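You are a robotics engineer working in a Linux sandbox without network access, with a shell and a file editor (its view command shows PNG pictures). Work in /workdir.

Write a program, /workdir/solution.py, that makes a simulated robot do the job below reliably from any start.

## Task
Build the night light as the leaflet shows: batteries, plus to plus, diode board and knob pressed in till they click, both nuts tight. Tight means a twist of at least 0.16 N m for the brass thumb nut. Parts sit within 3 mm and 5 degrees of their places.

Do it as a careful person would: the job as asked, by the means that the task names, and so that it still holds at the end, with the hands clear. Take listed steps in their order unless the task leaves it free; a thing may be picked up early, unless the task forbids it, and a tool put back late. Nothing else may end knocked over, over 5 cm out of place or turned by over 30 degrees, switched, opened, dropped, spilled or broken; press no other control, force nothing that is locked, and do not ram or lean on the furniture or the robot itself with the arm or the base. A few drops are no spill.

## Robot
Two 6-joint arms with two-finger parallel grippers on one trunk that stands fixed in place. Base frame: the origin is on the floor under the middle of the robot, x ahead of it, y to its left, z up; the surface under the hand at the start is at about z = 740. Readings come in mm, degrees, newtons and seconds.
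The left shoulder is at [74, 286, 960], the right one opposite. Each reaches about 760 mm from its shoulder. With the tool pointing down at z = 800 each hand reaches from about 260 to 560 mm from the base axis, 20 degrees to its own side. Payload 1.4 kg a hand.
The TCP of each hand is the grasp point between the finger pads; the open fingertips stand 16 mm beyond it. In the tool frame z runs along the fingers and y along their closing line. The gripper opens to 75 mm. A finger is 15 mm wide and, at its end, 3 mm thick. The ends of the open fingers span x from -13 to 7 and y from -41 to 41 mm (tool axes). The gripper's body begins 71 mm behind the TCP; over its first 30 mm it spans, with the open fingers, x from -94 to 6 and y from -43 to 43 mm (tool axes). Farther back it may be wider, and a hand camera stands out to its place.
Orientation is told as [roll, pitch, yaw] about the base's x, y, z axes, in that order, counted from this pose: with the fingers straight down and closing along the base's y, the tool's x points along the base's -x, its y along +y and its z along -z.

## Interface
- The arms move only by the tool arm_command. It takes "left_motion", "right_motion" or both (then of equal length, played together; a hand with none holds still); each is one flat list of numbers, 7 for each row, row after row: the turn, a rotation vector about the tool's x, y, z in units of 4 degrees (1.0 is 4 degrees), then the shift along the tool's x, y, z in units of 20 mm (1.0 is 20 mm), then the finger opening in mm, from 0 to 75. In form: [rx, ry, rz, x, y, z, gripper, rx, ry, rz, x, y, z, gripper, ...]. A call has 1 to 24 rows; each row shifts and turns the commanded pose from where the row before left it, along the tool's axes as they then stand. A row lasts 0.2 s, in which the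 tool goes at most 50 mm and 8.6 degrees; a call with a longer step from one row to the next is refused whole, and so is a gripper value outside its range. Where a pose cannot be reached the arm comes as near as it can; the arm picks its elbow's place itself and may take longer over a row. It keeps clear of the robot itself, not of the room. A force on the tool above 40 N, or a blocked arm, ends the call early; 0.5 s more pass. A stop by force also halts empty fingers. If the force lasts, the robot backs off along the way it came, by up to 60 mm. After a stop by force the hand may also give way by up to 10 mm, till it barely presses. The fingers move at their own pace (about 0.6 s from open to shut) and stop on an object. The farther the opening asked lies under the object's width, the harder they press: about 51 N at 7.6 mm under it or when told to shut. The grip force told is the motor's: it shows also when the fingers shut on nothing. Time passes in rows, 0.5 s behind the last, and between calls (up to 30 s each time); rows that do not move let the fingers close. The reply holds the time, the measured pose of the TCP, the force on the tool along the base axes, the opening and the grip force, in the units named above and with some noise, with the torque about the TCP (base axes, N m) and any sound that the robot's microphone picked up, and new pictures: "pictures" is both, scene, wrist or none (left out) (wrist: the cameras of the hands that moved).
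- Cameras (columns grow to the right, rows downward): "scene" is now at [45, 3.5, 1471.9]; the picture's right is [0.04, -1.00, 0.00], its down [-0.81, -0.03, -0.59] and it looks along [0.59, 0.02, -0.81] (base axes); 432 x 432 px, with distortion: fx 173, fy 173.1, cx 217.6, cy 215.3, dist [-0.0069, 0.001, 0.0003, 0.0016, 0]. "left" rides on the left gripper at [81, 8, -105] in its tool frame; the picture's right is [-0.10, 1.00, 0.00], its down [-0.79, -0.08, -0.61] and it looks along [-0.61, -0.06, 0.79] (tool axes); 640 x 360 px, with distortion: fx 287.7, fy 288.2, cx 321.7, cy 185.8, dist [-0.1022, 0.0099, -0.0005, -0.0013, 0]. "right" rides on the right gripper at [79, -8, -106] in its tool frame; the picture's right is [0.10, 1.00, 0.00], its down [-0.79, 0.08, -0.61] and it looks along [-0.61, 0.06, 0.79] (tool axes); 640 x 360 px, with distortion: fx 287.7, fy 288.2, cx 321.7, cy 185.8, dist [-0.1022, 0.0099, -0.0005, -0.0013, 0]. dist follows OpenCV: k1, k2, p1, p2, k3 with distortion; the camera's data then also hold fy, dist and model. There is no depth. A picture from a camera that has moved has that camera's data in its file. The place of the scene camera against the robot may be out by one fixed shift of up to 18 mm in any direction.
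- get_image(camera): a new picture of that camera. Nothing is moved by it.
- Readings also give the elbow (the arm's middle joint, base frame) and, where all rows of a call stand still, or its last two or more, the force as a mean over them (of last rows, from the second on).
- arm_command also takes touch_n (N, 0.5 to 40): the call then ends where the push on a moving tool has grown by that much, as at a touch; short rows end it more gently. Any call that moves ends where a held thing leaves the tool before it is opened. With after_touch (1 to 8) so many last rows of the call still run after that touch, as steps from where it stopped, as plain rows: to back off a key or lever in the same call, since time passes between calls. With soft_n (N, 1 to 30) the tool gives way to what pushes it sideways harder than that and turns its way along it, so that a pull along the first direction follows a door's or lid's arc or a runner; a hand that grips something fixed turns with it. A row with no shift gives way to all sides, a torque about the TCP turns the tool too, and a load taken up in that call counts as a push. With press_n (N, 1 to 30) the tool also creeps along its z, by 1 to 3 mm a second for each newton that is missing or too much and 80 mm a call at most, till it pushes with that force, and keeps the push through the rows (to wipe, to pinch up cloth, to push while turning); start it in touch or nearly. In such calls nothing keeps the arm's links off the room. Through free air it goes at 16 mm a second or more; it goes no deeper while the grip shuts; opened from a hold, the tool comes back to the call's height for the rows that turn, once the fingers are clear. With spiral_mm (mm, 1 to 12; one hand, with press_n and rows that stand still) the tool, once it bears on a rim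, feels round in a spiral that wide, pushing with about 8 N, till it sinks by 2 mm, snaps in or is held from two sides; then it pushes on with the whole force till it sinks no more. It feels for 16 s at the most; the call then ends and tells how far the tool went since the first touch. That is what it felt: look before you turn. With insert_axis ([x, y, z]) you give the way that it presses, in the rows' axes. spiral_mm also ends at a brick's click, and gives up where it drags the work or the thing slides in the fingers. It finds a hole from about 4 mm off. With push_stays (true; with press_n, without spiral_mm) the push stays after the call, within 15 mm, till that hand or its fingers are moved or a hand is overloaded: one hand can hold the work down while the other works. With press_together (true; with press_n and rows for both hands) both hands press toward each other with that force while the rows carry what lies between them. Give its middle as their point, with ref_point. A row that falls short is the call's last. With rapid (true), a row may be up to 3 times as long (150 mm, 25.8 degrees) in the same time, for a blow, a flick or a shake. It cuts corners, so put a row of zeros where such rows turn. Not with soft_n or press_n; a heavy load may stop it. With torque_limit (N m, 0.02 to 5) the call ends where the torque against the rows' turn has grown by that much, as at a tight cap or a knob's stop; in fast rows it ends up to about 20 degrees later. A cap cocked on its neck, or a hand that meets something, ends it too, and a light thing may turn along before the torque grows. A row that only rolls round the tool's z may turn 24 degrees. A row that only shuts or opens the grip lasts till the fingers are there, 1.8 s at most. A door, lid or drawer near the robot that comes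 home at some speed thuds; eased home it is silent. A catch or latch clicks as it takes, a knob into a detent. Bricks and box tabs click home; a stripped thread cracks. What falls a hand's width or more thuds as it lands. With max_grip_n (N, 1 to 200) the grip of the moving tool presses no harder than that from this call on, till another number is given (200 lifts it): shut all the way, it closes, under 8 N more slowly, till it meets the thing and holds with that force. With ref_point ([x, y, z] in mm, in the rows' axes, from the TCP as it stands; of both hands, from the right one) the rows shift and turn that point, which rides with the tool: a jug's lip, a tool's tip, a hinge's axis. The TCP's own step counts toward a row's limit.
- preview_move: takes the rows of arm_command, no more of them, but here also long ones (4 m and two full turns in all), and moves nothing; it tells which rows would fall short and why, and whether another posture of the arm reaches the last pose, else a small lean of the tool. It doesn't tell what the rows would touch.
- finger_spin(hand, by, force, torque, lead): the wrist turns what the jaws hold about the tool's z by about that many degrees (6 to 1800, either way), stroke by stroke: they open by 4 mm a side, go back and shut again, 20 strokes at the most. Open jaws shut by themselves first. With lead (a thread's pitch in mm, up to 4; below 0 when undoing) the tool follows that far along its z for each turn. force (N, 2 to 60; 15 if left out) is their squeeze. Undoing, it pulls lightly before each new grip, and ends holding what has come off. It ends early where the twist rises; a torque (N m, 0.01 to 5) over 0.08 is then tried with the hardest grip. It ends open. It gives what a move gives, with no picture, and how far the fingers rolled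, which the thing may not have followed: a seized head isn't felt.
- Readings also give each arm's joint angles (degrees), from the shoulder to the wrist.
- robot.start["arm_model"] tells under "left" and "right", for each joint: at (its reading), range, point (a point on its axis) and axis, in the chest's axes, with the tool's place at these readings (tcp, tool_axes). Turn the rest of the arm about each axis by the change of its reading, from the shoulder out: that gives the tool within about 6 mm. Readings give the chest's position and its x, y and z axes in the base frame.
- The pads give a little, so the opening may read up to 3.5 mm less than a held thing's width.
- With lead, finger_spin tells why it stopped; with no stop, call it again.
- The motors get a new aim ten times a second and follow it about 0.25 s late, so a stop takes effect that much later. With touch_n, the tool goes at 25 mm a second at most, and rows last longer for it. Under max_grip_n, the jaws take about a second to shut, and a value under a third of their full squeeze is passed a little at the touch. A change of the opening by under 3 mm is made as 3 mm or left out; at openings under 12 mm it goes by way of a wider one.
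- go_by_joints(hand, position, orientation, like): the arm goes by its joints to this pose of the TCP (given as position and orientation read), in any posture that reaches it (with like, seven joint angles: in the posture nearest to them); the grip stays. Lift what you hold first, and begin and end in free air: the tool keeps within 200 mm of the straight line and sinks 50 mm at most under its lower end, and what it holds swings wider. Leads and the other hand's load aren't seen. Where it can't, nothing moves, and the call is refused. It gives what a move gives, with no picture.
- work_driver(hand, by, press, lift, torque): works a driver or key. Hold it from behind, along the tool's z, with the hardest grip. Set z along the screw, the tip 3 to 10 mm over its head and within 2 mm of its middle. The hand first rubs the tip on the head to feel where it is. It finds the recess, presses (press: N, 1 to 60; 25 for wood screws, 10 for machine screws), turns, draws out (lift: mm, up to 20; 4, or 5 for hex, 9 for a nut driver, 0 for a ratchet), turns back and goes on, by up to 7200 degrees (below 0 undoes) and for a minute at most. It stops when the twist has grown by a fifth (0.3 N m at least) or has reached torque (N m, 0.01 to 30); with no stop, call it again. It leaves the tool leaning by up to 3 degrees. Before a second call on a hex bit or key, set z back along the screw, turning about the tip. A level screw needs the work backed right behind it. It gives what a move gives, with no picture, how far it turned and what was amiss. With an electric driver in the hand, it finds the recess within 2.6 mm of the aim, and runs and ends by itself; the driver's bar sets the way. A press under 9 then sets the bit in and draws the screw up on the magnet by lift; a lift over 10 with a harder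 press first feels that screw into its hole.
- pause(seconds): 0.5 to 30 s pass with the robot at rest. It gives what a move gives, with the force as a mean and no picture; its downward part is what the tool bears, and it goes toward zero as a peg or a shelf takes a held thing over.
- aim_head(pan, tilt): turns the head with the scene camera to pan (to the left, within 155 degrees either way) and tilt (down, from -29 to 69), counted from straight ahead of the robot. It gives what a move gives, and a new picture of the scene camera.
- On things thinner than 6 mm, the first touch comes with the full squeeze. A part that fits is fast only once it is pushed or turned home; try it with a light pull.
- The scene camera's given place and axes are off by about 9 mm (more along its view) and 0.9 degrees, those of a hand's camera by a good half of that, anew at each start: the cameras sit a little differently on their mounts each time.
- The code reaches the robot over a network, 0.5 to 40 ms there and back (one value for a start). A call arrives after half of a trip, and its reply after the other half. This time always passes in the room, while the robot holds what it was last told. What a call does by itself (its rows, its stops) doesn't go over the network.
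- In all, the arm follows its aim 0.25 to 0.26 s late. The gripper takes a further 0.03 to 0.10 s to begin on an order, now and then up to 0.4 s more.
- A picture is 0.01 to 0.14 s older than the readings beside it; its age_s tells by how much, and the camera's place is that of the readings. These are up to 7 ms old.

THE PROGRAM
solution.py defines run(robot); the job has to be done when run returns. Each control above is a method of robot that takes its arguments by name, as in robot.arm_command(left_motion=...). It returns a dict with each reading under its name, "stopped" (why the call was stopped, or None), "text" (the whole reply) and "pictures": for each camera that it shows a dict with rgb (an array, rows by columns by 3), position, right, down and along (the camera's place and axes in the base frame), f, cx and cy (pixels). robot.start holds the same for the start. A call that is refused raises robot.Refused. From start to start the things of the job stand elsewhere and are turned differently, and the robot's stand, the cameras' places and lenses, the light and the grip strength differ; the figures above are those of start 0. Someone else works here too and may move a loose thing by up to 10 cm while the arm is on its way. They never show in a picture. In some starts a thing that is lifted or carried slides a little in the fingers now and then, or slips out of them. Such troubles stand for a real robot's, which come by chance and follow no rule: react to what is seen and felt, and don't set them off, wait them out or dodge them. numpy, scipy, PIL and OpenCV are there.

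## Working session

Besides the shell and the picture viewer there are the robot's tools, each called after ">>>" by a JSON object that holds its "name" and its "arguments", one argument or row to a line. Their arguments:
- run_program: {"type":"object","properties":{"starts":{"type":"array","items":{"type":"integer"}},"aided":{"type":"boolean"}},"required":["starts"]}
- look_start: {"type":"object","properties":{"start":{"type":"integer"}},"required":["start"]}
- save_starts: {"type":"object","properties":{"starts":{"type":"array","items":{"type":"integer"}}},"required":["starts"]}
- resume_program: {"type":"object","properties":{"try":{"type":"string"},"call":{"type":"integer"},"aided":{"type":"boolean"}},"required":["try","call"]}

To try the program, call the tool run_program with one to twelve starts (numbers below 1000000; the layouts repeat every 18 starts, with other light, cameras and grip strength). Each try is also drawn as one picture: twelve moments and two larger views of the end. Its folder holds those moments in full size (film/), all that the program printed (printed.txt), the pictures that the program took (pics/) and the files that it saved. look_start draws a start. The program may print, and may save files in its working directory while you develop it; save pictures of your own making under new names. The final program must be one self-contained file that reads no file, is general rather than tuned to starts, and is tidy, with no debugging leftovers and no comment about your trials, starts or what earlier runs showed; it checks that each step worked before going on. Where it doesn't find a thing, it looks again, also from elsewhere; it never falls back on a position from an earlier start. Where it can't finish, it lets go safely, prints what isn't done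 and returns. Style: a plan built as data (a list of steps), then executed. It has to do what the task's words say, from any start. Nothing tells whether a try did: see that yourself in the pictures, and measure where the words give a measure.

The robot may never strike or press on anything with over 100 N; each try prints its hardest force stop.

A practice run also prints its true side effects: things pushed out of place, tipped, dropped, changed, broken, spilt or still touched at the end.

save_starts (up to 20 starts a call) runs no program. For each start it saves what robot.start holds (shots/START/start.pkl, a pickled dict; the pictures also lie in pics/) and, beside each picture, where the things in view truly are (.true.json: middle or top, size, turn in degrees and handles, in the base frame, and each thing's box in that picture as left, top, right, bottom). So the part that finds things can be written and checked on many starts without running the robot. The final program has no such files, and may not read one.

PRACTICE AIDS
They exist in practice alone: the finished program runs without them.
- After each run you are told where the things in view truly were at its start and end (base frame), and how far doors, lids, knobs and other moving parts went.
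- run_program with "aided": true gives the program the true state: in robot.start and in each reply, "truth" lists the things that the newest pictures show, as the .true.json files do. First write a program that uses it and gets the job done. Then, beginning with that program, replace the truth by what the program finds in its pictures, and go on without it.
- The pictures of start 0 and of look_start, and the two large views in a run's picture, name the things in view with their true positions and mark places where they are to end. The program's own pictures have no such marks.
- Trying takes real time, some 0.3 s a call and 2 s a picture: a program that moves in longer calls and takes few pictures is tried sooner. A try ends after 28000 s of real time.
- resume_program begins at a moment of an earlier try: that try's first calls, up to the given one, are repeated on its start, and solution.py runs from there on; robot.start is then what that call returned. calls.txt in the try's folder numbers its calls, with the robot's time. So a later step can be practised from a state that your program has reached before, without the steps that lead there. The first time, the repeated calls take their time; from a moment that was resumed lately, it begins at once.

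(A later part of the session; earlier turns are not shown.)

```bash
cd /workdir; ls -la . src tools; wc -l src/*.py
```

```text
.:
total 132
drwxr-xr-x 10 agent agent  4096 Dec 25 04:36 .
drwxr-xr-x 22 root  root   4096 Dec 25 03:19 ..
drwxr-xr-x  2 agent agent  4096 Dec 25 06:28 __pycache__
drwxr-xr-x  2 agent agent  4096 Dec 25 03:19 pics
drwxr-xr-x 37 agent agent  4096 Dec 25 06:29 runs
drwxr-xr-x 20 agent agent  4096 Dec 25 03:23 shots
-rw-r--r--  1 agent agent 83274 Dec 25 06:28 solution.py
drwxr-xr-x  2 agent agent  4096 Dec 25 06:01 src
drwxr-xr-x  3 agent agent  4096 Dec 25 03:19 start0
drwxr-xr-x  2 agent agent  4096 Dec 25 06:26 tools
drwxr-xr-x  2 agent agent  4096 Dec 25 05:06 view

src:
total 96
drwxr-xr-x  2 agent agent  4096 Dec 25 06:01 .
drwxr-xr-x 10 agent agent  4096 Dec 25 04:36 ..
-rw-r--r--  1 agent agent  5534 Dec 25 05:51 m1_geometry.py
-rw-r--r--  1 agent agent  6068 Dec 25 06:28 m2_shapes.py
-rw-r--r--  1 agent agent  7055 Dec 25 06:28 m3_parts.py
-rw-r--r--  1 agent agent 19046 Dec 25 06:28 m4_belief.py
-rw-r--r--  1 agent agent  7307 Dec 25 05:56 m5_arm.py
-rw-r--r--  1 agent agent 11917 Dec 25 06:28 m6_planner.py
-rw-r--r--  1 agent agent 14588 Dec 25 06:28 m8_job.py
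-rw-r--r--  1 agent agent  2336 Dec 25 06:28 m9_plan.py
-rw-r--r--  1 agent agent  3820 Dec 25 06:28 z_debug.py

tools:
total 216
drwxr-xr-x  2 agent agent 4096 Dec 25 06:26 .
drwxr-xr-x 10 agent agent 4096 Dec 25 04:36 ..
-rw-r--r--  1 agent agent  442 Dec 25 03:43 a.py
-rw-r--r--  1 agent agent 1637 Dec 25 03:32 a1.py
-rw-r--r--  1 agent agent 1762 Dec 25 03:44 a2.py
-rw-r--r--  1 agent agent 1035 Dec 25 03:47 a3.py
-rw-r--r--  1 agent agent 1953 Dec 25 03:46 a4.py
-rw-r--r--  1 agent agent 2009 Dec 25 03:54 a5.py
-rw-r--r--  1 agent agent  673 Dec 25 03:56 a6.py
-rw-r--r--  1 agent agent  804 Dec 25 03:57 a7.py
-rw-r--r--  1 agent agent  939 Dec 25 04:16 a8.py
-rw-r--r--  1 agent agent 4251 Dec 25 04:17 a9.py
-rw-r--r--  1 agent agent  840 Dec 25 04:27 b0.py
-rw-r--r--  1 agent agent 2964 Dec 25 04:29 b1.py
-rw-r--r--  1 agent agent 1066 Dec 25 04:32 b2.py
-rw-r--r--  1 agent agent 1321 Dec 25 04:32 b3.py
-rw-r--r--  1 agent agent 1740 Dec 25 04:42 b4.py
-rw-r--r--  1 agent agent 1080 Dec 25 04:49 b5.py
-rw-r--r--  1 agent agent  745 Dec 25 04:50 b6.py
-rw-r--r--  1 agent agent  627 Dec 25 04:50 b7.py
-rw-r--r--  1 agent agent 2597 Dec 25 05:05 b8.py
-rw-r--r--  1 agent agent 3615 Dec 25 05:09 ba.py
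-rw-r--r--  1 agent agent  818 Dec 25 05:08 c0.py
-rw-r--r--  1 agent agent 1942 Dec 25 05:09 c1.py
-rw-r--r--  1 agent agent 1930 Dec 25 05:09 c2.py
-rw-r--r--  1 agent agent  641 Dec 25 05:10 c3.py
-rw-r--r--  1 agent agent 1967 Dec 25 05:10 c4.py
-rw-r--r--  1 agent agent  740 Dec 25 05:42 c5.py
-rw-r--r--  1 agent agent  762 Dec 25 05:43 c6.py
-rw-r--r--  1 agent agent  886 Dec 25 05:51 c7.py
-rw-r--r--  1 agent agent  770 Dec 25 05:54 c8.py
-rw-r--r--  1 agent agent 4308 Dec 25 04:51 core.py
-rw-r--r--  1 agent agent  507 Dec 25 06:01 d0.py
-rw-r--r--  1 agent agent  593 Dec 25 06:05 d1.py
-rw-r--r--  1 agent agent  892 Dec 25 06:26 d2.py
-rw-r--r--  1 agent agent 2490 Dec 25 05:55 fr.py
-rw-r--r--  1 agent agent  757 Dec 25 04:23 lay.py
-rw-r--r--  1 agent agent 4930 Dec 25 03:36 lib0.py
-rwxr-xr-x  1 agent agent  561 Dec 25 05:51 mk.sh
-rw-r--r--  1 agent agent  868 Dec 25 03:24 mont.py
-rw-r--r--  1 agent agent 1191 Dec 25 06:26 ov.py
-rw-r--r--  1 agent agent  923 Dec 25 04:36 pics.py
-rw-r--r--  1 agent agent 2478 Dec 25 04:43 t1.py
-rw-r--r--  1 agent agent  986 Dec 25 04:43 t2.py
-rw-r--r--  1 agent agent 1264 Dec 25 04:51 t3.py
-rw-r--r--  1 agent agent 1425 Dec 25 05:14 t4.py
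-rw-r--r--  1 agent agent 1298 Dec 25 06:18 t5.py
-rw-r--r--  1 agent agent 1993 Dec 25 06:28 t6.py
-rw-r--r--  1 agent agent 1661 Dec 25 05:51 t_common.py
-rw-r--r--  1 agent agent 5966 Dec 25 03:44 vis0.py
  172 src/m1_geometry.py
  143 src/m2_shapes.py
  132 src/m3_parts.py
  404 src/m4_belief.py
  130 src/m5_arm.py
  225 src/m6_planner.py
  293 src/m8_job.py
   63 src/m9_plan.py
   57 src/z_debug.py
 1619 total
```

```bash
cd /workdir; cat src/m1_geometry.py src/m2_shapes.py
```

```text
"""Builds the night light kit with two soft arms and their wrist cameras.

Lengths are in millimetres, angles in degrees, forces in newtons. Poses are 4x4
matrices, twists are [shift, turn]. One Kalman filter holds the errors of both
arms and cameras and the poses of all things; it is fed by fitting edge models
to the pictures. The job itself is the list PLAN at the end of the file.
"""
import itertools

import cv2
import numpy as np

RAD = np.pi / 180
TABLE_Z = 740.0


class Trouble(Exception):
    """A step did not work out; lost is a thing that has to be looked for anew."""

    def __init__(self, message, lost=None):
        super().__init__(message)
        self.lost = lost


# ---------------------------------------------------------------- geometry

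def pose(shift=(0, 0, 0), turn=(0, 0, 0)):
    T = np.eye(4)
    T[:3, :3] = cv2.Rodrigues(np.asarray(turn, float) * RAD)[0]
    T[:3, 3] = shift
    return T


def rx(angle):
    return pose(turn=(angle, 0, 0))


def ry(angle):
    return pose(turn=(0, angle, 0))


def rz(angle):
    return pose(turn=(0, 0, angle))


def at(x=0.0, y=0.0, z=0.0, yaw=0.0):
    return pose((x, y, z), (0, 0, yaw))


def from_twist(twist):
    return pose(twist[:3], twist[3:6])


def to_twist(T):
    return np.r_[T[:3, 3], cv2.Rodrigues(np.ascontiguousarray(T[:3, :3]))[0].ravel() / RAD]


def inverse(T):
    out = np.eye(4)
    out[:3, :3] = T[:3, :3].T
    out[:3, 3] = -T[:3, :3].T @ T[:3, 3]
    return out


def moved(T, points):
    return np.asarray(points, float) @ T[:3, :3].T + T[:3, 3]


def shifted(T, shift):
    out = T.copy()
    out[:3, 3] += shift
    return out


def adjoint(T):
    """Carries a twist from the frame T into the frame that T is given in."""
    out = np.zeros((6, 6))
    out[:3, :3] = out[3:, 3:] = T[:3, :3]
    out[:3, 3:] = RAD * np.cross(T[:3, 3], T[:3, :3].T).T
    return out


def yaw_of(T):
    return np.arctan2(T[1, 0], T[0, 0]) / RAD


def tilt_of(T):
    return np.arccos(np.clip(T[2, 2], -1, 1)) / RAD


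def wrapped(angle):
    return (angle + 180) % 360 - 180


def unit(v):
    v = np.asarray(v, float)
    return v / (np.linalg.norm(v, axis=-1, keepdims=True) + 1e-12)


# -------------------------------------------------------------- kinematics

DOWN = ry(180)
WRIST_TO_TCP = np.array([44.0, 0.0, 166.3])
UPPER_ARM, FOREARM, FOREARM_BEND, WRIST_LINK = 264.0, np.hypot(245, 60), np.arctan2(60, 245), 74.0
JOINT_LOW = np.array([-140.0, -22, 20, -86, 10, -116])
JOINT_HIGH = np.array([160.0, 112, 168, 86, 170, 116])
STIFFNESS = np.array([80.0, 80, 80, 10, 10, 10]) * RAD


def shoulder(sign):
    return np.array([60.0, 300.0 * sign, 960.0])


def read_pose(reply, side):
    roll, pitch, yaw = reply[side + "_orientation"]
    return pose(reply[side + "_position"]) @ rz(yaw) @ ry(pitch) @ rx(roll) @ DOWN


def chain(sign, q):
    """The tool's pose, and a point and the axis of each joint."""
    first = pose(shoulder(sign), (0, 0, -sign * q[0]))
    second = first @ pose((20, 0, 0), (0, q[1], 0))
    third = second @ pose((0, 0, UPPER_ARM), (0, q[2] - 90, 0))
    fourth = third @ pose((245, 0, 60), (0, q[3] - 90, 0))
    fifth = fourth @ pose((0, 0, -WRIST_LINK), (sign * (q[4] - 90), 0, 0))
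    sixth = fifth @ rz(sign * q[5])
    points = np.array([T[:3, 3] for T in (first, second, third, fourth, fifth, sixth)])
    axes = np.array([-sign * first[:3, 2], second[:3, 1], third[:3, 1], fourth[:3, 1],
                     sign * fifth[:3, 0], sign * sixth[:3, 2]])
    return sixth @ DOWN @ pose(WRIST_TO_TCP), points, axes


def joints_for(sign, T):
    """Joint angles for tool poses of any leading shape; NaN where out of reach."""
    R = T[..., :3, :3]
    w = T[..., :3, 3] - R @ WRIST_TO_TCP - shoulder(sign)
    swing = np.arctan2(w[..., 1], w[..., 0])
    c, s = np.cos(swing)[..., None], np.sin(swing)[..., None]
    M = R @ DOWN[:3, :3]
    ahead, across = c * M[..., 0, :] + s * M[..., 1, :], c * M[..., 1, :] - s * M[..., 0, :]
    pitch = np.arctan2(ahead[..., 2], M[..., 2, 2])
    lean = np.arcsin(np.clip(-across[..., 2], -1, 1))
    roll = np.arctan2(across[..., 0], across[..., 1])
    out = np.hypot(w[..., 0], w[..., 1]) + WRIST_LINK * np.sin(pitch) - 20
    up = w[..., 2] + WRIST_LINK * np.cos(pitch)
    cosine = (out ** 2 + up ** 2 - UPPER_ARM ** 2 - FOREARM ** 2) / (2 * UPPER_ARM * FOREARM)
    bend = np.where(abs(cosine) < 1, np.arccos(np.clip(cosine, -1, 1)), np.nan)
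    q2 = np.arctan2(out, up) - np.arctan2(FOREARM * np.sin(bend), UPPER_ARM + FOREARM * np.cos(bend))
    q3 = bend + FOREARM_BEND
    return np.stack([-sign * swing, q2, q3, pitch + np.pi - q2 - q3,
                     np.pi / 2 + sign * lean, sign * roll], -1) / RAD


def joint_room(q):
    """Degrees left to the nearest joint limit."""
    return np.nan_to_num(np.minimum(q - JOINT_LOW, JOINT_HIGH - q), nan=-99).min(-1)


def joint_torques(sign, q, point, force, torque=(0, 0, 0)):
    """Joint torques (N m) with which the tool exerts a force at a point, and a torque."""
    _, points, axes = chain(sign, q)
    return (axes * (np.cross(point - points, force) / 1000 + torque)).sum(1)


def weight_torques(sign, q):
    """Roughly the torques (N m) that the arm's own weight puts on joints 2 to 5."""
    tool, points, axes = chain(sign, q)
    masses = ((1.0, moved(tool, (-44, 0, -110)), 5), (0.8, points[3], 3), (1.2, points[2], 2))
    out = np.zeros(6)
    for mass, centre, last in masses:
        out[:last] += (axes * np.cross(centre - points, (0, 0, -9.8e-3 * mass))).sum(1)[:last]
    return out[1:5]


# ------------------------------------------------------------- edge models
# A shape gives the edges that show from an eye point, one row for each sample:
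# position, tangent, outward direction, and the colour in which the inside is
# richer than the outside.

DARK, LIGHT, GREY = (-1, -1, -1), (1, 1, 1), (-1, -0.3, 0.3)
WHITE, WOOD, WALNUT = (0, 0.3, 1), (1, 1, 0.5), (1, 0.2, -0.6)
YELLOW, BLUE, GREEN, ORANGE = (0.6, 0.5, -1), (-1, -0.4, 0.8), (-1, 0.5, -0.6), (0.6, -0.1, -1)


def rounded(half_x, half_y, radius=0.0, centre=(0, 0), step=3.0):
    """Points and outward normals along a rectangle with round corners."""
    points, normals = [], []
    for normal, reach, half in (((1, 0), half_x, half_y), ((0, 1), half_y, half_x),
                                ((-1, 0), half_x, half_y), ((0, -1), half_y, half_x)):
        normal, along = np.array(normal, float), np.array([-normal[1], normal[0]], float)
        count = int(round(2 * (half - radius) / step))
        for s in (np.arange(count) + 0.5) / max(count, 1) * 2 - 1:
            points.append(normal * reach + along * s * (half - radius))
            normals.append(normal)
        count = max(3, int(round(radius * np.pi / 2 / step))) if radius else 0
        for angle in (np.arange(count) + 0.5) / max(count, 1) * np.pi / 2:
            out = normal * np.cos(angle) + along * np.sin(angle)
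            points.append(normal * (reach - radius) + along * (half - radius) + out * radius)
            normals.append(out)
    return np.array(points) + centre, np.array(normals)


def circle(radius, centre=(0, 0), step=2.0):
    return rounded(radius, radius, radius, centre, step)


def polygon(corners, step=3.0):
    """Points and outward normals along an open, counter-clockwise chain of corners."""
    points, normals = [], []
    for a, b in zip(np.array(corners[:-1], float), np.array(corners[1:], float)):
        count = max(1, int(np.linalg.norm(b - a) / step))
        for s in (np.arange(count) + 1) / (count + 1):
            points.append(a + (b - a) * s)
            normals.append(unit([b[1] - a[1], a[0] - b[0]]))
    return np.array(points), np.array(normals)


def stroke(half_x, half_y, centre, count=3):
    """Points and outward normals on the two sides of a stroke along y."""
    points = [(way * half_x, y) for way in (1, -1) for y in np.linspace(-half_y, half_y, count)]
    return np.array(points) + centre, np.sign(points) * (1, 0)


def inward(outline):
    return outline[0], -outline[1]


def flat_edges(outline, z, colour):
    points, normals = outline
    zero = np.zeros(len(points))
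    return np.c_[points, zero + z, -normals[:, 1], normals[:, 0], zero, normals, zero,
                 np.tile(unit(colour), (len(points), 1))]


def mark(outline, z, colour):
    """An outline that shows whole on a top face."""
    edges = flat_edges(outline, z, colour)
    return lambda eye: edges


def prism(outline, bottom, top, colour):
    """The silhouette of an upright wall of one colour."""
    low, high = flat_edges(outline, bottom, colour), flat_edges(outline, top, colour)

    def seen(eye):
        facing = (unit(eye - high[:, :3]) * high[:, 6:9]).sum(1)
        near, far = (low, high) if eye[2] > (bottom + top) / 2 else (high, low)
        return np.r_[near[facing > 0.06], far[facing < 0]]
    return seen


def brink(outline, z, colour, least=0.1):
    """The upper edge of a wall, where that wall shows."""
    edges = flat_edges(outline, z, colour)
    return lambda eye: edges[(unit(eye - edges[:, :3]) * edges[:, 6:9]).sum(1) > least]


def rod(start, end, radius, colour, step=2.0):
    """The two side lines of a cylinder."""
    start, end = np.array(start, float), np.array(end, float)
    axis, count = unit(end - start), max(2, int(np.linalg.norm(end - start) / step))
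    spine = start + (end - start) * ((np.arange(count) + 0.5) / count)[:, None]

    def seen(eye):
        toward = eye - start - axis * ((eye - start) @ axis)
        sine = radius / max(np.linalg.norm(toward), radius * 1.01)
        sides = [unit(toward) * sine + np.cross(axis, unit(toward)) * way * np.sqrt(1 - sine ** 2)
                 for way in (1, -1)]
        return np.concatenate([np.c_[spine + out * radius, np.tile(np.r_[axis, out, unit(colour)], (count, 1))]
                               for out in sides])
    return seen


def turned(T, shape):
    """A shape that is given in the frame T."""
    back = inverse(T)

    def seen(eye):
        e = shape(moved(back, eye))
        return np.c_[moved(T, e[:, :3]), e[:, 3:6] @ T[:3, :3].T, e[:, 6:9] @ T[:3, :3].T, e[:, 9:]]
    return seen


def box(x, y, z):
    return np.array([x, y, z], float).T


# The outer front edge and the inner back edge of a finger, from its tip on:
# tool x, distance from the pad's plane, tool z.
FINGER_FRONT = np.array([(6.7, 2.8, 15.8), (7.0, 7.4, -11.4), (8.6, 16.0, -36.5)])
FINGER_BACK = np.array([(-3.9, 0.2, 16.6), (-17.7, 0.2, 1.1), (-46.8, 2.0, -32.0)])


def finger_edges(opening):
    rows = []
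    for way in (1, -1):
        def place(p):
            return np.array([p[0], way * (p[1] + opening / 2), p[2]])
        tip = [FINGER_FRONT[0] * (1, 0.35, 1), FINGER_FRONT[0] * (1, 0.65, 1)]
        lines = [(tip, (0, 0, 1), 3), (FINGER_FRONT[0:2], (0, way, 0), 12), (FINGER_FRONT[1:3], (0, way, 0), 16)]
        if opening > 28:
            lines += [(FINGER_BACK[0:2], (0, -way, 0), 12), (FINGER_BACK[1:3], (0, -way, 0), 12)]
        for (a, b), out, count in lines:
            a, b = place(a), place(b)
            rows += [np.r_[a + (b - a) * s, unit(b - a), out, unit(DARK)] for s in np.linspace(0.12, 0.88, count)]
    return np.array(rows)


def finger_corners(opening, way):
    """Corners of the two convex pieces of a finger."""
    inner = FINGER_FRONT * (1, 0, 1)
    root = [(7, 30, -52), (7, 0, -52), (-90, 0, -48), (-90, 25, -48)]
    pieces = (np.r_[FINGER_FRONT[:2], inner[:2], FINGER_BACK[:2]],
              np.r_[FINGER_FRONT[1:], inner[1:], FINGER_BACK[1:], root])
    return [(piece + (0, opening / 2, 0)) * (1, way, 1) for piece in pieces]
```

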